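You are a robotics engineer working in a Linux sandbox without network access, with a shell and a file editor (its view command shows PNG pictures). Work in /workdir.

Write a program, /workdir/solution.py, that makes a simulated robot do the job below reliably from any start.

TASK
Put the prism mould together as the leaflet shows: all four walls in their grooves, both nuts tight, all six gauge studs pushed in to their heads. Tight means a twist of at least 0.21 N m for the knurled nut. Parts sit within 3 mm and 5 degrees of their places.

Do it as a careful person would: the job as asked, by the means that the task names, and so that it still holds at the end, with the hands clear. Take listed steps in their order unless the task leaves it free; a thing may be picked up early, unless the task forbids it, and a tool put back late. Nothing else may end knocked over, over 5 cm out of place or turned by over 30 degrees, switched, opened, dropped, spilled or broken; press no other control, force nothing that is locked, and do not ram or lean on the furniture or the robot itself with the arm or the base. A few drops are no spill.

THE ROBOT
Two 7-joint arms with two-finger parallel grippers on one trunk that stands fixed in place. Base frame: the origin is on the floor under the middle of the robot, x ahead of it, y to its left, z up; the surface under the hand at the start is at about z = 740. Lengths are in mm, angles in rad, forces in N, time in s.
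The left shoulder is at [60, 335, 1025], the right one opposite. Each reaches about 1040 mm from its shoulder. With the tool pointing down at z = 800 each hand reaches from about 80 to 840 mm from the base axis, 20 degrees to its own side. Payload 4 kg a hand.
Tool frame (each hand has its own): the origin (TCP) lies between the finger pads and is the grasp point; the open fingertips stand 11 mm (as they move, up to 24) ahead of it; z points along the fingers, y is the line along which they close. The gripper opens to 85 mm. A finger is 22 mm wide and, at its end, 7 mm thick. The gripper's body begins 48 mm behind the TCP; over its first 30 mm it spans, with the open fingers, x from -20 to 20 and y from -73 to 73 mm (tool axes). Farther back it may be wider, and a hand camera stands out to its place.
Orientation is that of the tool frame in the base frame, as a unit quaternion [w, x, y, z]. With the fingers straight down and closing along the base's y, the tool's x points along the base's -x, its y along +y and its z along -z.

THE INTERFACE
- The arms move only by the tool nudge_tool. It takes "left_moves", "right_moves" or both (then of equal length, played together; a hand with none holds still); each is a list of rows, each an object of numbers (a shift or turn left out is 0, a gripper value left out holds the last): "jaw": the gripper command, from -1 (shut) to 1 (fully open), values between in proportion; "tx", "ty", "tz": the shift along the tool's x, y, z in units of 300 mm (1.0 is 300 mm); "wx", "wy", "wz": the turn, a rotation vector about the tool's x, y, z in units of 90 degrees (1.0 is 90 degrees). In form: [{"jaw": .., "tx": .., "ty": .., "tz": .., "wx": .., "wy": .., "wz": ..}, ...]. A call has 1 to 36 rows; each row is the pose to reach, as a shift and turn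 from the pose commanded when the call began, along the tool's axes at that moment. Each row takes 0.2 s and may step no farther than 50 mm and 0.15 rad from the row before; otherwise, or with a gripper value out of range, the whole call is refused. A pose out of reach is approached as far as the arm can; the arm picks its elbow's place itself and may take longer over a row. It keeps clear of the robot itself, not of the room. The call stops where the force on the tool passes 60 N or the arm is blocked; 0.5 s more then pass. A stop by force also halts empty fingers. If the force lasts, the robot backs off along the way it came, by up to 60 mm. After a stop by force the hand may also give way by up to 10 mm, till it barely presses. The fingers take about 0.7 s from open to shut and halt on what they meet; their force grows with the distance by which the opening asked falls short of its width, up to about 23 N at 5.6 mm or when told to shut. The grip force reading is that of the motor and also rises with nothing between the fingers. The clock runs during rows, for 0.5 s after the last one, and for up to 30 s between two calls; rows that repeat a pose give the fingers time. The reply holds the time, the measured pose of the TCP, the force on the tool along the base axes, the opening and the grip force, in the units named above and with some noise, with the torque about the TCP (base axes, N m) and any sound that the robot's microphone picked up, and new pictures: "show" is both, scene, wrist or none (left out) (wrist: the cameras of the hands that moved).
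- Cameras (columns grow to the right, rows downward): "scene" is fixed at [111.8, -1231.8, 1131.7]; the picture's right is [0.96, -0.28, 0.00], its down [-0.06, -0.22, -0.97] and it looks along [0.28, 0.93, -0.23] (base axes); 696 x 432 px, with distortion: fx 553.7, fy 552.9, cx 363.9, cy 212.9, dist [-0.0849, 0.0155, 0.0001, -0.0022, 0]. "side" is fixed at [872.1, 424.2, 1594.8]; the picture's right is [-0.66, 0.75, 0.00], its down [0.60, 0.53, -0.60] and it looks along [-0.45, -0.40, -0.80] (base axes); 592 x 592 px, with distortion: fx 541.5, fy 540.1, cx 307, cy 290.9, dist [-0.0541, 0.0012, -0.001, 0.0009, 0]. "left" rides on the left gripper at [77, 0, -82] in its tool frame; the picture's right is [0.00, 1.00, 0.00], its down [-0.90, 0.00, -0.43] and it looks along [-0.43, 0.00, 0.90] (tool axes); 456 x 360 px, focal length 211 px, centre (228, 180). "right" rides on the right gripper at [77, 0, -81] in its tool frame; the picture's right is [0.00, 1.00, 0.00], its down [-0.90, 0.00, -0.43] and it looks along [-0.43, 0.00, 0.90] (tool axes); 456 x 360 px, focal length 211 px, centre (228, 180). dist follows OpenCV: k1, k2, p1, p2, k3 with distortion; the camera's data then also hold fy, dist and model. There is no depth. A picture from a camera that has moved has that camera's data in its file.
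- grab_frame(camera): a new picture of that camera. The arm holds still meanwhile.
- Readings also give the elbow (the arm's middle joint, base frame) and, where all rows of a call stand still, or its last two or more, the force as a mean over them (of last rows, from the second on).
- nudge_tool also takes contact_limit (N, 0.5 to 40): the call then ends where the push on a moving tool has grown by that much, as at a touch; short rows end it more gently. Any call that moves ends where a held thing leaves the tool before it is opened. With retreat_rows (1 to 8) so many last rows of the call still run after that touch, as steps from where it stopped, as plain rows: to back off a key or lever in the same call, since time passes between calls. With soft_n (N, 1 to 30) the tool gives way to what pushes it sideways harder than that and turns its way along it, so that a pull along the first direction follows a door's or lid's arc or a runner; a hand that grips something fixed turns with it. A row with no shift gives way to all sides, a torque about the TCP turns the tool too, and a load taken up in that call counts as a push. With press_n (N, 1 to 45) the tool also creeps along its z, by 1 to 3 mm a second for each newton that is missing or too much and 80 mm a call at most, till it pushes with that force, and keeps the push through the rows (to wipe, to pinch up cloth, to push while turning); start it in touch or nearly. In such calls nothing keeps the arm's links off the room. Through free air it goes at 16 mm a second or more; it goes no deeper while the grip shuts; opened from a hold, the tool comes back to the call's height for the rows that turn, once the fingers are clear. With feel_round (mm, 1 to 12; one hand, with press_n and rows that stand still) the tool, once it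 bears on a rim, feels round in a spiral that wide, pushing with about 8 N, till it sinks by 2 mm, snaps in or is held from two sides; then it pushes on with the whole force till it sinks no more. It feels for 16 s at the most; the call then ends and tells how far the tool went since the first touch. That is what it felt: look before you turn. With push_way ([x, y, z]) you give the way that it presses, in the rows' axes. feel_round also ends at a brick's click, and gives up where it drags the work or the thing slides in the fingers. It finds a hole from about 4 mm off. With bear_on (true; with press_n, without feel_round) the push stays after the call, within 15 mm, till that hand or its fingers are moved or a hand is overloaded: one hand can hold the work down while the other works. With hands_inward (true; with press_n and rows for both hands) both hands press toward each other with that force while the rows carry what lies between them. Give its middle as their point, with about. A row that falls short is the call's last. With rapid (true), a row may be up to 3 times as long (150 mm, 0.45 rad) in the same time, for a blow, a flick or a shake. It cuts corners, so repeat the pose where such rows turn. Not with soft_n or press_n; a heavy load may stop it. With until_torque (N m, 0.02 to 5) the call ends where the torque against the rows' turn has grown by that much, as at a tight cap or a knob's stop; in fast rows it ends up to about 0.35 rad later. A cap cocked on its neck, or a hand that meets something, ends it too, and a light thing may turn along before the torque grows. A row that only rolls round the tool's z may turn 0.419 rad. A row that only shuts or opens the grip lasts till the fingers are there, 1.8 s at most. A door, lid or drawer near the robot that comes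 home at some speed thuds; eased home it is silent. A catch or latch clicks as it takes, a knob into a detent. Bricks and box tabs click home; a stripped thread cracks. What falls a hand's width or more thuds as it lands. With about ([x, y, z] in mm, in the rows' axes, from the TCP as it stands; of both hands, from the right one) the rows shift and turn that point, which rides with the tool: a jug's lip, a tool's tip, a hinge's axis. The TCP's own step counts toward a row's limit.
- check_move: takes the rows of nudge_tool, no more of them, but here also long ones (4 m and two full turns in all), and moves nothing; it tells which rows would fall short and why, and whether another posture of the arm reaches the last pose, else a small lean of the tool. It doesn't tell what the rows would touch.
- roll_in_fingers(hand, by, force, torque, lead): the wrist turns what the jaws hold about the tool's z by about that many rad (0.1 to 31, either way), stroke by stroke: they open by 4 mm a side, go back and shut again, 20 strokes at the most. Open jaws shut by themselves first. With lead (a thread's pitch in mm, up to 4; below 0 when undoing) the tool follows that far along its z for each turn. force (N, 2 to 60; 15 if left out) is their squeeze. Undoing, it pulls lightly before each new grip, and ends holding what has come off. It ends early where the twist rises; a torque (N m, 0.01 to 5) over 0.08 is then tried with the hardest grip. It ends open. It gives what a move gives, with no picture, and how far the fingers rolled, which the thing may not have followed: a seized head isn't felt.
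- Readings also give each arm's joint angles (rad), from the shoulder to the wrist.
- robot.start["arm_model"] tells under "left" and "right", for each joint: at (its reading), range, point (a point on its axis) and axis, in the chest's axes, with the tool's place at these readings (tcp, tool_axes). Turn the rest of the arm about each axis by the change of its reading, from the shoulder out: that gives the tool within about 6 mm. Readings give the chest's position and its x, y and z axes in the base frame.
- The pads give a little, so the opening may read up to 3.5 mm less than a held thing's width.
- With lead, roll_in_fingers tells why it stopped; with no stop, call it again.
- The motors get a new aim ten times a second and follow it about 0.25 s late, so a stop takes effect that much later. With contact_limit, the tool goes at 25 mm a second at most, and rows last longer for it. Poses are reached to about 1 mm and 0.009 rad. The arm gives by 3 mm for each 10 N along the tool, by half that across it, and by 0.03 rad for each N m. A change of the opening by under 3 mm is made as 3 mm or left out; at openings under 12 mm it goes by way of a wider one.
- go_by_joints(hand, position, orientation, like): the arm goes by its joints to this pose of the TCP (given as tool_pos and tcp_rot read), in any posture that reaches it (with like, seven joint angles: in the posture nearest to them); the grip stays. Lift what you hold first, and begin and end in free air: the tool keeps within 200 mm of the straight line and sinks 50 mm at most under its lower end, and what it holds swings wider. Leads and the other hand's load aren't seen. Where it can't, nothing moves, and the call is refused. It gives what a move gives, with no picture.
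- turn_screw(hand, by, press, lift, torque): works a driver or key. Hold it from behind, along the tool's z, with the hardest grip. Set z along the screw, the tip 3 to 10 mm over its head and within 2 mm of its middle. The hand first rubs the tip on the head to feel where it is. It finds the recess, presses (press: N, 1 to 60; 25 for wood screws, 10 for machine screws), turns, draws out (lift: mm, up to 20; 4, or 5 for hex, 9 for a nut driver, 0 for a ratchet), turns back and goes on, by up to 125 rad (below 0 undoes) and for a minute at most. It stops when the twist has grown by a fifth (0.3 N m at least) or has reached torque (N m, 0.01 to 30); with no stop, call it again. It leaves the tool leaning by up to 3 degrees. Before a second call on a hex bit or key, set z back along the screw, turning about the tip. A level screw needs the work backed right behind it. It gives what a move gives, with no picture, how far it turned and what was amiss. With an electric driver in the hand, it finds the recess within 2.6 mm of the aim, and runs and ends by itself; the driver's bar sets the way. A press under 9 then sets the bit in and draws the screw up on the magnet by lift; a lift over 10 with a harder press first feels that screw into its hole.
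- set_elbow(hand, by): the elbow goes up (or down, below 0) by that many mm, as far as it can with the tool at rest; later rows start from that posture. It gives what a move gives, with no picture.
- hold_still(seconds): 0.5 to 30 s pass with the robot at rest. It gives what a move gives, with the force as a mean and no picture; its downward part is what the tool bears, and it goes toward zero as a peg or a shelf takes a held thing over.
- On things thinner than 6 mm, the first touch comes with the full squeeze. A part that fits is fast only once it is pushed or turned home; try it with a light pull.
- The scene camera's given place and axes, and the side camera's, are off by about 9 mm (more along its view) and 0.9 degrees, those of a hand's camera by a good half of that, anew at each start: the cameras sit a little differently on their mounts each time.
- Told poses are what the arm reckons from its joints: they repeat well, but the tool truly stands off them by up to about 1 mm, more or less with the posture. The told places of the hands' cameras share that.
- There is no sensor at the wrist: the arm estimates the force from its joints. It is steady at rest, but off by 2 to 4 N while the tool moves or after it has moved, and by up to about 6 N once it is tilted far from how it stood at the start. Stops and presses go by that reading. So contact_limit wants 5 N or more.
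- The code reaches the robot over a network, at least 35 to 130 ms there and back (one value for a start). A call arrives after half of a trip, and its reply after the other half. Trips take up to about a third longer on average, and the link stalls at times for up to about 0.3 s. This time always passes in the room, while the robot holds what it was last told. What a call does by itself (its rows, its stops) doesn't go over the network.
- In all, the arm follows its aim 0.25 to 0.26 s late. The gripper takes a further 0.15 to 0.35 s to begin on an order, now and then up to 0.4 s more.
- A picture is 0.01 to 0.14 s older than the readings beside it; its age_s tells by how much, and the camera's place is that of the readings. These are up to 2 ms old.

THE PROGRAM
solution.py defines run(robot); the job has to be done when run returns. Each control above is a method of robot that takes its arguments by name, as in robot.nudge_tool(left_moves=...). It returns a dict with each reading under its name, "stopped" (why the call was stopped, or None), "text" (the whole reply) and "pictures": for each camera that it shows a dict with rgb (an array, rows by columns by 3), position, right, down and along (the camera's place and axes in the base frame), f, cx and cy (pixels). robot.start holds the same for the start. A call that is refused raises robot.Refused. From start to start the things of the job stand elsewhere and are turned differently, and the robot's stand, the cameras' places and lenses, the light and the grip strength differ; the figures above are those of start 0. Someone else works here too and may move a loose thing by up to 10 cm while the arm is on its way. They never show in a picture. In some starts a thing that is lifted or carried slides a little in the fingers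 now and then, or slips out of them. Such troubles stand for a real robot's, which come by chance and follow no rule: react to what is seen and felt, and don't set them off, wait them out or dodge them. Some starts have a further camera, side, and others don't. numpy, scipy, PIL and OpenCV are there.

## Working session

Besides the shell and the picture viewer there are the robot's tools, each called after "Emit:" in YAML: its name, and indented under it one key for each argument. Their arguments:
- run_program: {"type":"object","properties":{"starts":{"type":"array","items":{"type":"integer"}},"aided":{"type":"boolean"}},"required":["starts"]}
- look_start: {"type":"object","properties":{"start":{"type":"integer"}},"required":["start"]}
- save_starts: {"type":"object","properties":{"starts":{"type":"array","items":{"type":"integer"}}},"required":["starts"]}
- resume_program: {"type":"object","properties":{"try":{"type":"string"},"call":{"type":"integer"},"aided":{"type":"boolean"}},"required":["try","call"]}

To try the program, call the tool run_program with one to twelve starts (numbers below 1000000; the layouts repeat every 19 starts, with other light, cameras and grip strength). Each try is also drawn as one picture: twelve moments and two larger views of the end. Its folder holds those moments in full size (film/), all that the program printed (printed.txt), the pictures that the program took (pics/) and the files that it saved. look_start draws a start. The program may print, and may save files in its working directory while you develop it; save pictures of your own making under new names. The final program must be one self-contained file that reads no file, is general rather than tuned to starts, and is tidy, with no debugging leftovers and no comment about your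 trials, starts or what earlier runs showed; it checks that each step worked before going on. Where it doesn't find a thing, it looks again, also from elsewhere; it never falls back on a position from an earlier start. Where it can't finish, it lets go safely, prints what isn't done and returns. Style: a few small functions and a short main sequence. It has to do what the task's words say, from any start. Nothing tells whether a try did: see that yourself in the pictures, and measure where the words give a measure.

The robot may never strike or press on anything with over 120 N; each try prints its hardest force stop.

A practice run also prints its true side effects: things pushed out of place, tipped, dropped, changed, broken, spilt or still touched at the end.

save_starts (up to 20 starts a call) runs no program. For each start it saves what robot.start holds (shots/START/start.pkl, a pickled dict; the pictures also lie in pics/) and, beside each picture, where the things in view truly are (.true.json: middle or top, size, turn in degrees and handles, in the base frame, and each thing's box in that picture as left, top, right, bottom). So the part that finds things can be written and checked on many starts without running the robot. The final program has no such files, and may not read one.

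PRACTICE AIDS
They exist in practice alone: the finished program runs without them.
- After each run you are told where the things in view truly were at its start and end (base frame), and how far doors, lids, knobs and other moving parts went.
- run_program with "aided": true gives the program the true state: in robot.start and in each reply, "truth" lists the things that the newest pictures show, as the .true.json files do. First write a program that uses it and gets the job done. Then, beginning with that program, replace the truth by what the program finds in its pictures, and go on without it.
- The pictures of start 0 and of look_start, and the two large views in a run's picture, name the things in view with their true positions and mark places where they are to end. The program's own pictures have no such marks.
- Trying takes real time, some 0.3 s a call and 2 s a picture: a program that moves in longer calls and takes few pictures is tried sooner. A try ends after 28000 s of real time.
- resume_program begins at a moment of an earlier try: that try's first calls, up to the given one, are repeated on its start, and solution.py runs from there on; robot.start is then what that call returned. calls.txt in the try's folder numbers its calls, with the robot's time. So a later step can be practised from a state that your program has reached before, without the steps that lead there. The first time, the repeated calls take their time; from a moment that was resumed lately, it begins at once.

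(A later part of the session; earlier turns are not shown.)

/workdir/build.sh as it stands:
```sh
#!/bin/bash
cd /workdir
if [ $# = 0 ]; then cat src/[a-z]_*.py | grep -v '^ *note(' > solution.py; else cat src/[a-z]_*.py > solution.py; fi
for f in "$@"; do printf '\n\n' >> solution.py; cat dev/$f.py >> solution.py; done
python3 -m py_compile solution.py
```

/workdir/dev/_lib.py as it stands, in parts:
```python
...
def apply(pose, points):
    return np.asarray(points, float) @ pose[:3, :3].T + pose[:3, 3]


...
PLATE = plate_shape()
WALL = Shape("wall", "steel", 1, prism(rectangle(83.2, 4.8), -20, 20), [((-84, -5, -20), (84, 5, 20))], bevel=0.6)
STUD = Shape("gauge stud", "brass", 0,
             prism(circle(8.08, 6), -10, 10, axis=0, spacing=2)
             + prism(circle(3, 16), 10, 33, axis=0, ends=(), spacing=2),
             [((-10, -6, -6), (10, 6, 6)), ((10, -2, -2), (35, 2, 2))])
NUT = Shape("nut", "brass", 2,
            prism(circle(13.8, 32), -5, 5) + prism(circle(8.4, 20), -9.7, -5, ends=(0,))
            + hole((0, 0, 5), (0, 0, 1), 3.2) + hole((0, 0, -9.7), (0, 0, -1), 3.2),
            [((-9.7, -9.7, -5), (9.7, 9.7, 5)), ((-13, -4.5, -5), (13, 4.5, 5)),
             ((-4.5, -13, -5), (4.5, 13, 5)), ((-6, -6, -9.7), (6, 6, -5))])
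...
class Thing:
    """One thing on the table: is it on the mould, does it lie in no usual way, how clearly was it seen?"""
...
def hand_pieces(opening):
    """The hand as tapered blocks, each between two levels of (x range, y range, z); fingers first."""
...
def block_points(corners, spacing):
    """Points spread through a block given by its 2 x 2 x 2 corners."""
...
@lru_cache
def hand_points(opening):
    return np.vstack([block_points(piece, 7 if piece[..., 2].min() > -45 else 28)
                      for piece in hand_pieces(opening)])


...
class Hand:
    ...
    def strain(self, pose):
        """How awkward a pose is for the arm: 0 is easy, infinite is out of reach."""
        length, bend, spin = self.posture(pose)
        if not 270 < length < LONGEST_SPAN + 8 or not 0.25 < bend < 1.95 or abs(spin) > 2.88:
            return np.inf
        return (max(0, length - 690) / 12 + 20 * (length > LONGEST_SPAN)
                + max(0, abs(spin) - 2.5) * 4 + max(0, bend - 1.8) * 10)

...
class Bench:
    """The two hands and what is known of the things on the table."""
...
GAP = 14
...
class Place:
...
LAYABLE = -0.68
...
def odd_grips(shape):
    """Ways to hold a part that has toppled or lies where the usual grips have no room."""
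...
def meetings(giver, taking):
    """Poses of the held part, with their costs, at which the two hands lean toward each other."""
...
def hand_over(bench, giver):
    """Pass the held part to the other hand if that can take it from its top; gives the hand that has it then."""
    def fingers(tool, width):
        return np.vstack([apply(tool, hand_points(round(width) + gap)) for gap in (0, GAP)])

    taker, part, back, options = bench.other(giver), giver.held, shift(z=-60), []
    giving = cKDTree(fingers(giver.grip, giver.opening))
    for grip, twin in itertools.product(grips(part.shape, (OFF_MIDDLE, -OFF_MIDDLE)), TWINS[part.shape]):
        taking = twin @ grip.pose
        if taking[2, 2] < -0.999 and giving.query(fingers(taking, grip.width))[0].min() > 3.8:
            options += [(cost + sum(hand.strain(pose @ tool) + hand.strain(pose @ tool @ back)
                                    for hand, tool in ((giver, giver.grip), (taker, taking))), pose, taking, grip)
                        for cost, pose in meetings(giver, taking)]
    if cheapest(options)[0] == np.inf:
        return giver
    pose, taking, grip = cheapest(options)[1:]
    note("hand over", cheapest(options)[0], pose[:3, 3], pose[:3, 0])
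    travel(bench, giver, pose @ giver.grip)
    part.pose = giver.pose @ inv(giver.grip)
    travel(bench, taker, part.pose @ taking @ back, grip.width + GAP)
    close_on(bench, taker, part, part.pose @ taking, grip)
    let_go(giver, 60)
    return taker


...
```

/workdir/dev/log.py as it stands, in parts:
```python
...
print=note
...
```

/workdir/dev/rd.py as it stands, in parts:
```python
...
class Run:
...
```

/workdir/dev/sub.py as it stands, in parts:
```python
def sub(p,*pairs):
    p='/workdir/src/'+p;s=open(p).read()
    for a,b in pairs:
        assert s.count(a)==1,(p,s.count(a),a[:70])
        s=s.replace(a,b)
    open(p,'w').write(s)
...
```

```bash
cd /workdir/dev; cat > e_tmp.py <<'E'
from sub import *
sub('b_shapes.py',('''def hand_points(opening):
    return np.vstack([block_points(piece, 7 if piece[..., 2].min() > -45 else 28)
                      for piece in hand_pieces(opening)])''','''def hand_points(opening, spacing=7):
    return np.vstack([block_points(piece, spacing * (1 if piece[..., 2].min() > -45 else 4))
                      for piece in hand_pieces(opening)])'''))
sub('h_recover.py',('''        return np.vstack([apply(tool, hand_points(round(width) + gap)) for gap in (0, GAP)])
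''','''        return np.vstack([apply(tool, hand_points(round(width) + gap, 2)) for gap in (0, GAP)])
'''),('''        taking = twin @ grip.pose
        if taking[2, 2] < -0.999 and giving.query(fingers(taking, grip.width))[0].min() > 3.8:
            options += [(cost + sum(hand.strain(pose @ tool) + hand.strain(pose @ tool @ back)
                                    for hand, tool in ((giver, giver.grip), (taker, taking))), pose, taking, grip)
                        for cost, pose in meetings(giver, taking)]
''','''        taking = twin @ grip.pose
        points = fingers(taking, grip.width)
        margins = np.interp(norm(points, axis=1), (40, 90), (2, 7))
        if taking[2, 2] < -0.999 and (giving.query(points, distance_upper_bound=8)[0] > margins).all():
            options += [(cost + sum(hand.strain(pose @ tool) + hand.strain(pose @ tool @ back)
                                    for hand, tool in ((giver, giver.grip), (taker, taking))), pose, taking, grip)
                        for cost, pose in meetings(giver, taking)]
'''))
E
python3 e_tmp.py; cd ..; ./build.sh log t_drop t_nut; cd dev; cat > n7.py <<'E'
from rd import *
import _lib
_lib.note=lambda *a:None
class Stop(Exception): pass
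def fake_travel(*a,**k): raise Stop()
_lib.travel=fake_travel
R=Run('020_start118')
b=Bench.__new__(Bench);b.hands=[R.H['right'],R.H['left']]
from collections import Counter
for shape in (NUT,WALL,PLATE,STUD):
  C=Counter();tm=0
  for g in odd_grips(shape):
    if g.pose[2,2]<LAYABLE: continue
    out=[]
    for w in (g.width-0.9,):
        h=b.hands[0];h.held,h.grip=Thing(shape,np.eye(4)),g.pose;h.reply=dict(h.reply);h.reply[h.side+'_grip_width']=w
        t0=time.time()
        try: hand_over(b,h);out.append('NO')
        except Stop: out.append('ok')
        tm=max(tm,time.time()-t0)
    C[(g.width,round(float(np.degrees(np.arccos(-g.pose[2,2])))),out[0])]+=1
  print(shape.name,'%.1f'%tm,sorted(C.items()))
E
python3 n7.py
```

```text
nut 2.2 [((15, 90, 'NO'), 8), ((15, 90, 'ok'), 2), ((28, 55, 'NO'), 2), ((28, 65, 'NO'), 2), ((28, 70, 'NO'), 2), ((28, 80, 'ok'), 2), ((28, 90, 'ok'), 2), ((28, 100, 'ok'), 2), ((28, 110, 'ok'), 2), ((28, 115, 'ok'), 2), ((28, 125, 'ok'), 2), ((28, 135, 'ok'), 2), ((28, 145, 'ok'), 2), ((28, 155, 'ok'), 2), ((28, 160, 'ok'), 4), ((28, 170, 'ok'), 4), ((28, 180, 'ok'), 2)]
wall 0.5 [((40, 90, 'NO'), 16), ((40, 90, 'ok'), 64)]
end plate 0.4 [((40, 90, 'NO'), 16), ((40, 90, 'ok'), 64)]
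gauge stud 0.2 [((15, 90, 'NO'), 20)]
```

Emit:
run_program:
  starts: [118,106,36,110]

```text
start 118: the program ran to its end; ended at 916 s after 447 calls; force stops 0; side effects: mould nut0 on the floor; picture: runs/021_start118/film.png
truly, at the start (base frame, mm): mould base middle [534.0, -59.0, 774.0], turned 91.0 degrees; end plate middle [554.0, -209.0, 760.0], turned -91.0 degrees; end plate middle [634.0, 102.0, 760.0], turned -101.0 degrees; mould wall middle [364.0, 114.0, 760.0], turned 103.0 degrees; mould wall middle [555.0, 335.0, 766.0], turned -87.0 degrees; mould wall middle [434.0, 275.0, 760.0], turned -88.0 degrees; mould wall middle [589.0, 180.0, 760.0], turned 168.0 degrees; gauge stud middle [415.0, -265.0, 747.0], turned -70.0 degrees; gauge stud middle [620.0, -297.0, 747.0], turned -126.0 degrees; gauge stud middle [491.0, -296.0, 747.0], turned -106.0 degrees; gauge stud middle [373.0, -395.0, 747.0], turned -98.0 degrees; gauge stud middle [465.0, -401.0, 747.0], turned -91.0 degrees; gauge stud middle [563.0, -334.0, 747.0], turned -113.0 degrees; knurled nut middle [520.0, -461.0, 747.0], turned -44.0 degrees; knurled nut middle [362.0, -223.0, 747.0], turned -118.0 degrees; wooden holder middle [580.0, 336.0, 748.0], turned -87.0 degrees
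truly, at the end (base frame, mm): mould base middle [534.0, -59.0, 774.0], turned 91.0 degrees; end plate middle [535.0, -148.0, 774.0], turned -89.0 degrees; end plate middle [532.0, 29.0, 774.0], turned 91.0 degrees; mould wall middle [364.0, 114.0, 760.0], turned 103.0 degrees; mould wall middle [555.0, 335.0, 766.0], turned -87.0 degrees; mould wall middle [434.0, 275.0, 760.0], turned -88.0 degrees; mould wall middle [589.0, 180.0, 760.0], turned 168.0 degrees; gauge stud middle [415.0, -265.0, 747.0], turned -58.0 degrees; gauge stud middle [620.0, -297.0, 747.0], turned -126.0 degrees; gauge stud middle [491.0, -296.0, 747.0], turned -106.0 degrees; gauge stud middle [373.0, -395.0, 747.0], turned -98.0 degrees; gauge stud middle [465.0, -401.0, 747.0], turned -91.0 degrees; gauge stud middle [563.0, -334.0, 747.0], turned -113.0 degrees; knurled nut middle [-1579.0, 55.0, 14.0], turned -177.0 degrees; knurled nut middle [362.0, -223.0, 747.0], turned -118.0 degrees; leaflet middle [884.0, 93.0, 873.0], turned -88.0 degrees

start 106: the program ran to its end; ended at 1273 s after 590 calls; force stops 0; side effects: none; picture: runs/021_start106/film.png
truly, at the start (base frame, mm): mould base middle [586.0, 86.0, 774.0], turned -90.0 degrees; end plate middle [616.0, -97.0, 760.0], turned -87.0 degrees; end plate middle [412.0, 88.0, 760.0], turned -5.0 degrees; mould wall middle [693.0, 275.0, 760.0], turned -164.0 degrees; mould wall middle [555.0, 436.0, 766.0], turned -85.0 degrees; mould wall middle [443.0, 442.0, 760.0], turned -86.0 degrees; mould wall middle [655.0, 445.0, 766.0], turned -85.0 degrees; gauge stud middle [485.0, -70.0, 747.0], turned -101.0 degrees; gauge stud middle [431.0, -75.0, 747.0], turned -71.0 degrees; gauge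 stud middle [532.0, -153.0, 747.0], turned -95.0 degrees; gauge stud middle [461.0, -147.0, 747.0], turned -119.0 degrees; gauge stud middle [648.0, -210.0, 747.0], turned -94.0 degrees; gauge stud middle [656.0, -283.0, 747.0], turned -55.0 degrees; knurled nut middle [748.0, 149.0, 747.0], turned 65.0 degrees; knurled nut middle [733.0, -197.0, 747.0], turned 74.0 degrees; wooden holder middle [580.0, 438.0, 748.0], turned -85.0 degrees
truly, at the end (base frame, mm): mould base middle [586.0, 86.0, 774.0], turned -90.0 degrees; end plate middle [586.0, -3.0, 774.0], turned -90.0 degrees; end plate middle [585.0, 174.0, 774.0], turned 90.0 degrees; mould wall middle [693.0, 275.0, 760.0], turned -164.0 degrees; mould wall middle [555.0, 436.0, 766.0], turned -85.0 degrees; mould wall middle [443.0, 442.0, 760.0], turned -86.0 degrees; mould wall middle [655.0, 445.0, 766.0], turned -85.0 degrees; gauge stud middle [485.0, -70.0, 747.0], turned -101.0 degrees; gauge stud middle [431.0, -75.0, 747.0], turned -71.0 degrees; gauge stud middle [532.0, -153.0, 747.0], turned -95.0 degrees; gauge stud middle [461.0, -147.0, 747.0], turned -119.0 degrees; gauge stud middle [648.0, -210.0, 747.0], turned -94.0 degrees; gauge stud middle [656.0, -283.0, 747.0], turned -55.0 degrees; knurled nut middle [748.0, 149.0, 747.0], turned 65.0 degrees; knurled nut middle [1031.0, -107.0, 754.0], turned -12.0 degrees; leaflet middle [922.0, 162.0, 873.0], turned -99.0 degrees

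start 36: the program ran to its end; ended at 1142 s after 523 calls; force stops 0; side effects: none; picture: runs/021_start36/film.png
truly, at the start (base frame, mm): mould base middle [487.0, 127.0, 774.0], turned 103.0 degrees; end plate middle [675.0, -143.0, 760.0], turned -105.0 degrees; end plate middle [564.0, 324.0, 760.0], turned 75.0 degrees; mould wall middle [368.0, 381.0, 760.0], turned -97.0 degrees; mould wall middle [687.0, 528.0, 760.0], turned 122.0 degrees; mould wall middle [534.0, 460.0, 766.0], turned -84.0 degrees; mould wall middle [584.0, 465.0, 766.0], turned -84.0 degrees; gauge stud middle [375.0, -133.0, 747.0], turned -121.0 degrees; gauge stud middle [504.0, -135.0, 747.0], turned -96.0 degrees; gauge stud middle [624.0, -66.0, 747.0], turned -96.0 degrees; gauge stud middle [443.0, -100.0, 747.0], turned -117.0 degrees; gauge stud middle [467.0, -234.0, 747.0], turned -117.0 degrees; gauge stud middle [522.0, -241.0, 747.0], turned -83.0 degrees; knurled nut middle [367.0, -245.0, 747.0], turned -35.0 degrees; knurled nut middle [648.0, -239.0, 747.0], turned -62.0 degrees; wooden holder middle [509.0, 457.0, 748.0], turned -84.0 degrees
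truly, at the end (base frame, mm): mould base middle [487.0, 127.0, 774.0], turned 103.0 degrees; end plate middle [506.0, 40.0, 774.0], turned -77.0 degrees; end plate middle [467.0, 213.0, 774.0], turned 103.0 degrees; mould wall middle [368.0, 381.0, 760.0], turned -97.0 degrees; mould wall middle [687.0, 528.0, 760.0], turned 122.0 degrees; mould wall middle [534.0, 460.0, 766.0], turned -84.0 degrees; mould wall middle [661.0, 103.0, 760.0], turned 90.0 degrees; gauge stud middle [375.0, -133.0, 747.0], turned -121.0 degrees; gauge stud middle [504.0, -135.0, 747.0], turned -96.0 degrees; gauge stud middle [624.0, -66.0, 747.0], turned -96.0 degrees; gauge stud middle [443.0, -100.0, 747.0], turned -117.0 degrees; gauge stud middle [467.0, -234.0, 747.0], turned -117.0 degrees; gauge stud middle [522.0, -241.0, 747.0], turned -83.0 degrees; knurled nut middle [381.0, -71.0, 747.0], turned -58.0 degrees; knurled nut middle [563.0, 380.0, 747.0], turned 179.0 degrees; wooden holder middle [509.0, 457.0, 748.0], turned -84.0 degrees

start 110: the program ran to its end; ended at 1445 s after 684 calls; force stops 0; side effects: mould nut1 is still touched; picture: runs/021_start110/film.png
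truly, at the start (base frame, mm): mould base middle [549.0, -84.0, 774.0], turned -90.0 degrees; end plate middle [523.0, -246.0, 760.0], turned 100.0 degrees; end plate middle [496.0, 85.0, 760.0], turned 104.0 degrees; mould wall middle [678.0, 228.0, 760.0], turned 56.0 degrees; mould wall middle [436.0, 280.0, 766.0], turned -77.0 degrees; mould wall middle [485.0, 291.0, 766.0], turned -77.0 degrees; mould wall middle [534.0, 302.0, 766.0], turned -77.0 degrees; gauge stud middle [351.0, -275.0, 747.0], turned -119.0 degrees; gauge stud middle [580.0, -315.0, 747.0], turned -78.0 degrees; gauge stud middle [521.0, -342.0, 747.0], turned -112.0 degrees; gauge stud middle [428.0, -464.0, 747.0], turned -75.0 degrees; gauge stud middle [599.0, -422.0, 747.0], turned -52.0 degrees; gauge stud middle [412.0, -330.0, 747.0], turned -114.0 degrees; knurled nut middle [720.0, -326.0, 747.0], turned 62.0 degrees; knurled nut middle [366.0, -395.0, 747.0], turned -50.0 degrees; wooden holder middle [461.0, 286.0, 748.0], turned -77.0 degrees
truly, at the end (base frame, mm): mould base middle [549.0, -84.0, 774.0], turned -90.0 degrees; end plate middle [549.0, -172.0, 774.0], turned -90.0 degrees; end plate middle [549.0, 5.0, 774.0], turned 90.0 degrees; mould wall middle [678.0, 228.0, 760.0], turned 56.0 degrees; mould wall middle [436.0, 280.0, 766.0], turned -77.0 degrees; mould wall middle [485.0, 291.0, 766.0], turned -77.0 degrees; mould wall middle [534.0, 302.0, 766.0], turned -77.0 degrees; gauge stud middle [351.0, -275.0, 747.0], turned -119.0 degrees; gauge stud middle [580.0, -315.0, 747.0], turned -78.0 degrees; gauge stud middle [521.0, -342.0, 747.0], turned -112.0 degrees; gauge stud middle [428.0, -464.0, 747.0], turned -75.0 degrees; gauge stud middle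 [599.0, -422.0, 747.0], turned -52.0 degrees; gauge stud middle [412.0, -330.0, 747.0], turned -114.0 degrees; knurled nut middle [457.0, 4.0, 807.0], turned -140.0 degrees; knurled nut middle [641.0, -172.0, 810.0], turned 62.0 degrees; leaflet middle [893.0, -151.0, 873.0], turned -86.0 degrees
```

```bash
cd /workdir; for s in 118 106 36 110; do echo == $s; grep -E "DROP|==|fallen\? nut|gripped|hand over|Looking|Traceback" runs/021_start$s/dbg.txt | cut -c1-130 | sed -n '5,48p'; done
```

```text
== 118
 130  284.0 == nut right [ 522.4  -458.56  749.5 ] width 28 cost 0.56 lean [ 0. -0.  0.]
 141  308.7 gripped 27.10 37.8 [-0.15 0.24 -0.47 | 0.28 0.01 0.07]
 145  320.4 DROP 1 [ 476.31 -171.21  850.81]
 147  323.3 Looking again: the nut slipped out
 215  451.8 Looking again: a nut is missing
 273  578.6 fallen? nut 0.44 1 [ 376.96 -183.65  810.3 ] [-0.98  0.05  0.19] False
 285  600.6 Looking again: a nut is missing
 339  706.3 Looking again: a nut is missing
 393  813.2 fallen? nut 0.60 1 [ 368.13 -213.74  760.74] [-0.22  0.05  0.97] False
 393  813.2 Looking again: a nut is missing
 447  916.2 Looking again: a nut is missing
 447  916.2 Traceback (most recent call last):
== 106
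 128  284.1 == nut right [ 733.12 -195.28  749.68] width 28 cost 0.67 lean [0. 0. 0.]
 136  300.1 gripped 27.30 26.0 [-0.71 0.26 0.47 | 0.09 0.26 0.32]
 141  313.7 DROP 1 [488.03  73.24 853.86]
 143  316.7 Looking again: the nut slipped out
 185  405.9 fallen? nut 0.88 4 [482.76  80.3  765.13] [-0.54  0.31  0.78] False
 185  405.9 == nut right [482.76  80.3  765.13] width 28 cost 0.97 lean [-12.98 -36.47  -0.  ]
 199  436.0 gripped 27.50 26.3 [-0.44 -1.38 -0.02 | 0.22 0.23 -0.25]
 208  458.5 == nut right [415.   70.  749.7] width 28 cost 0.56 lean [ 0. -0.  0.]
 216  471.7 gripped 27.50 25.3 [0.12 0.69 -0.09 | -0.14 0.12 0.21]
 221  485.3 DROP 2 [540.34 -90.86 852.3 ]
 223  488.3 Looking again: the nut slipped out
 276  627.9 fallen? nut 0.89 4 [ 492.91 -146.81  749.6 ] [ 0. -0.  1.] True
 276  627.9 == nut right [ 492.91 -146.81  749.7 ] width 28 cost 0.58 lean [0. 0. 0.]
 284  652.1 gripped 27.30 25.7 [0.49 0.05 -0.44 | 0.30 0.01 0.21]
 288  661.7 DROP 3 [532.13 -91.55 861.76]
 290  664.7 Looking again: the nut slipped out
 334  751.1 fallen? nut 0.00 0 [971.9  -18.17 752.  ] [-0.71  0.   -0.71] False
 348  774.1 fallen? nut 0.00 0 [972.11 -39.64 752.  ] [-0.71  0.   -0.71] False
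 362  804.5 fallen? nut 0.00 0 [849.72  65.68 749.5 ] [-0.26 -0.    0.97] False
 362  804.5 Looking again: a nut is missing
 418  914.2 fallen? nut 0.36 0 [829.89  62.42 762.88] [-0.97 -0.   -0.23] False
 418  914.2 Looking again: a nut is missing
 474 1024.7 fallen? nut 0.41 0 [828.71  63.08 764.79] [-0.96  0.01 -0.28] False
 474 1024.7 Looking again: a nut is missing
 520 1133.1 fallen? nut 0.44 1 [ 467.89 -131.09  757.57] [-0.35 -0.21 -0.91] False
 534 1158.7 Looking again: a nut is missing
 576 1249.0 fallen? nut 0.00 0 [967.45 -17.85 754.5 ] [-0.71  0.   -0.71] False
 590 1273.3 fallen? nut 0.00 0 [969.14 -38.62 754.5 ] [-0.71  0.   -0.71] False
 590 1273.3 Looking again: a nut is missing
 590 1273.3 Traceback (most recent call last):
== 36
 130  284.9 == nut right [ 367.09 -241.99  749.58] width 28 cost 0.56 lean [ 0. -0.  0.]
 138  301.9 gripped 28.00 30.7 [0.42 -0.29 0.08 | -0.11 -0.06 -0.11]
 142  314.0 DROP 1 [430.11  88.45 861.94]
 144  317.0 Looking again: the nut slipped out
 186  406.3 fallen? nut 0.86 4 [411.99 108.64 763.21] [-0.04 -0.02  1.  ] False
 186  406.3 == nut right [411.99 108.64 763.21] width 28 cost 2.53 lean [2.21 1.   0.  ]
 200  436.2 gripped 28.00 30.9 [0.05 0.28 0.41 | -0.10 -0.22 -0.06]
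 209  458.3 == nut right [ 648.55 -236.69  749.65] width 28 cost 0.56 lean [-0.  0.  0.]
 217  472.4 gripped 28.00 30.9 [0.06 -0.44 0.03 | -0.07 0.10 0.26]
 221  484.5 DROP 2 [493.81 278.47 855.12]
 223  487.5 Looking again: the nut slipped out
 269  598.6 fallen? nut 0.86 4 [562.89 382.5  745.  ] [-0.  0. -1.] True
 269  598.6 == nut left [562.89 382.5  745.  ] width 28 cost 15.14 lean [-2.74  9.62  0.  ]
 280  624.9 gripped 41.60 0.1 [0.19 -0.29 -12.29 | 0.19 0.06 -0.01]
 280  624.9 Looking again: the fingers missed the nut
 322  710.0 fallen? nut 0.89 4 [562.8  382.81 744.95] [ 0. -0. -1.] True
 322  710.0 == wall left [583.49 466.43 765.8 ] width 10 cost 0.00 lean [-0. -0. -0.]
 334  738.3 gripped 10.00 31.3 [-0.20 0.38 -0.34 | -0.31 0.16 -0.04]
 343  759.4 == nut left [562.8  382.81 744.95] width 28 cost 8.00 lean [ 0. -0.  0.]
 354  777.8 gripped 42.00 0.0 [-0.51 0.72 -12.07 | -0.10 -0.34 0.03]
 354  777.8 Looking again: the fingers missed the nut
 396  857.3 fallen? nut 0.87 4 [562.72 382.77 744.88] [-0.  0. -1.] True
 396  857.3 == nut left [562.72 382.77 744.88] width 28 cost 10.02 lean [-0.  0.  0.]
 408  885.5 gripped 42.00 0.1 [-0.61 0.19 -11.59 | -0.03 -0.03 0.16]
 408  885.5 Looking again: the fingers missed the nut
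 451  973.8 fallen? nut 0.89 4 [562.91 382.79 744.9 ] [ 0. -0. -1.] True
 451  973.8 == nut left [562.91 382.79 744.9 ] width 28 cost 9.89 lean [ 0. -0.  0.]
 462  994.9 gripped 42.00 0.0 [0.15 -0.31 -11.58 | 0.57 -0.17 -0.10]
 462  994.9 Looking again: the fingers missed the nut
 510 1116.6 fallen? nut 0.87 4 [562.84 382.73 744.94] [-0.  0. -1.] True
 510 1116.6 == nut left [562.84 382.73 744.94] width 28 cost 10.25 lean [5.12 8.59 0.  ]
 521 1138.9 gripped 42.80 0.0 [0.01 -0.55 -9.17 | 0.21 -0.42 -0.04]
 521 1138.9 Looking again: the fingers missed the nut
 523 1142.3 Traceback (most recent call last):
== 110
 128  284.7 == nut right [ 719.39 -324.48  749.57] width 28 cost 0.56 lean [0. 0. 0.]
 137  307.2 gripped 27.30 43.8 [-0.17 0.22 -0.08 | 0.19 0.16 -0.09]
 141  318.8 DROP 1 [604.77 -81.68 876.13]
 143  321.9 Looking again: the nut slipped out
 187  416.2 fallen? nut 0.85 4 [605.14 -81.64 762.99] [-0.04 -0.01  1.  ] False
 187  416.2 == nut right [605.14 -81.64 762.99] width 28 cost 0.89 lean [-0.04 -2.17 -0.  ]
 199  440.8 gripped 27.50 44.3 [-0.31 -0.67 0.04 | -0.19 -0.08 0.10]
 208  462.9 == nut right [ 366.23 -394.    749.7 ] width 28 cost 0.56 lean [0. 0. 0.]
 217  486.2 gripped 27.50 44.5 [0.42 -0.12 -0.40 | -0.04 0.18 0.12]
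 221  498.2 DROP 2 [ 444.47 -104.59  858.12]
 223  501.2 Looking again: the nut slipped out
 271  614.2 fallen? nut 0.85 2 [379.26  -0.46 749.66] [-0. -0.  1.] True
 271  614.2 fallen? nut 0.88 4 [ 446.71 -104.55  763.34] [-0.    0.02  1.  ] False
 283  632.9 fallen? nut 0.85 2 [379.3   -0.46 749.64] [-0. -0.  1.] True
 283  632.9 fallen? nut 0.87 2 [379.24  -0.14 748.79] [-0.14  0.04  0.99] False
 295  653.0 fallen? nut 0.89 4 [379.23  -0.19 749.57] [-0.  0.  1.] True
 309  679.2 == nut right [ 446.71 -104.55  763.34] width 28 cost 0.06 lean [0.85 0.56 0.  ]
 323  714.2 gripped 27.50 43.6 [-0.47 0.20 0.04 | 0.17 -0.06 0.04]
 333  737.5 == nut right [415.   70.  749.7] width 28 cost 0.56 lean [ 0. -0.  0.]
 341  751.2 gripped 27.50 44.1 [-0.10 0.26 0.14 | -0.04 0.07 -0.05]
 345  763.1 DROP 3 [546.28 -26.99 870.99]
 347  766.2 Looking again: the nut slipped out
 391  851.3 fallen? nut 0.86 4 [554.82 -25.12 762.45] [-0.01  0.03  1.  ] False
 403  869.8 fallen? nut 0.82 1 [379.51   0.06 749.72] [0. 0. 1.] True
 403  869.8 fallen? nut 0.81 1 [379.8    0.27 750.32] [-0.03  0.    1.  ] False
 415  890.2 fallen? nut 0.89 4 [379.45  -0.14 749.63] [-0.  0.  1.] True
 415  890.2 == nut right [554.82 -25.12 762.45] width 28 cost 2.02 lean [1.85 0.56 0.  ]
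 427  919.5 gripped 27.90 43.8 [0.19 0.37 -0.04 | 0.18 0.04 -0.11]
 436  937.1 == nut right [415.   70.  749.7] width 28 cost 0.56 lean [ 0. -0.  0.]
 444  949.8 gripped 27.90 43.6 [-0.20 -0.14 -0.19 | 0.20 0.15 -0.02]
 448  960.6 DROP 4 [634.79  54.2  874.51]
 450  963.8 Looking again: the nut slipped out
 492 1044.0 fallen? nut 0.87 4 [744.14 147.88 744.8 ] [-0.  0. -1.] True
 518 1085.0 fallen? nut 0.89 4 [379.18  -0.13 749.61] [-0.  0.  1.] True
 518 1085.0 == nut left [744.14 147.88 744.8 ] width 28 cost 9.78 lean [-0.  0.  0.]
 532 1118.6 gripped 27.90 43.7 [0.13 0.46 -0.24 | 0.16 0.18 -0.33]
 534 1121.5 hand over 0.00 [450.     0.   924.01] [ 1. -0. -0.]
 543 1148.3 gripped 27.90 43.9 [-0.10 -0.32 -0.65 | 0.27 -0.26 0.17]
 554 1175.1 == nut right [415.   70.  749.7] width 28 cost 0.56 lean [ 0. -0.  0.]
 562 1188.9 gripped 27.50 44.1 [0.00 -0.08 -0.52 | 0.20 0.15 -0.26]
 566 1201.0 DROP 5 [565.98  29.1  877.94]
 568 1204.0 Looking again: the nut slipped out
 610 1285.6 fallen? nut 0.84 4 [561.74  34.15 750.69] [-0.54  0.05  0.84] False
 610 1285.6 == nut left [561.74  34.15 750.69] width 28 cost 15.74 lean [-8.91  8.61  0.  ]
```

```bash
cd /workdir; ./build.sh; python3 dev/lint.py; wc solution.py; grep -n "note(\|traceback" solution.py | head
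```

```text
unused local distance in <lambda>
unused globals ['__doc__', 'run']
stored never read set()
long 607 121
 1757 10891 84466 solution.py
```

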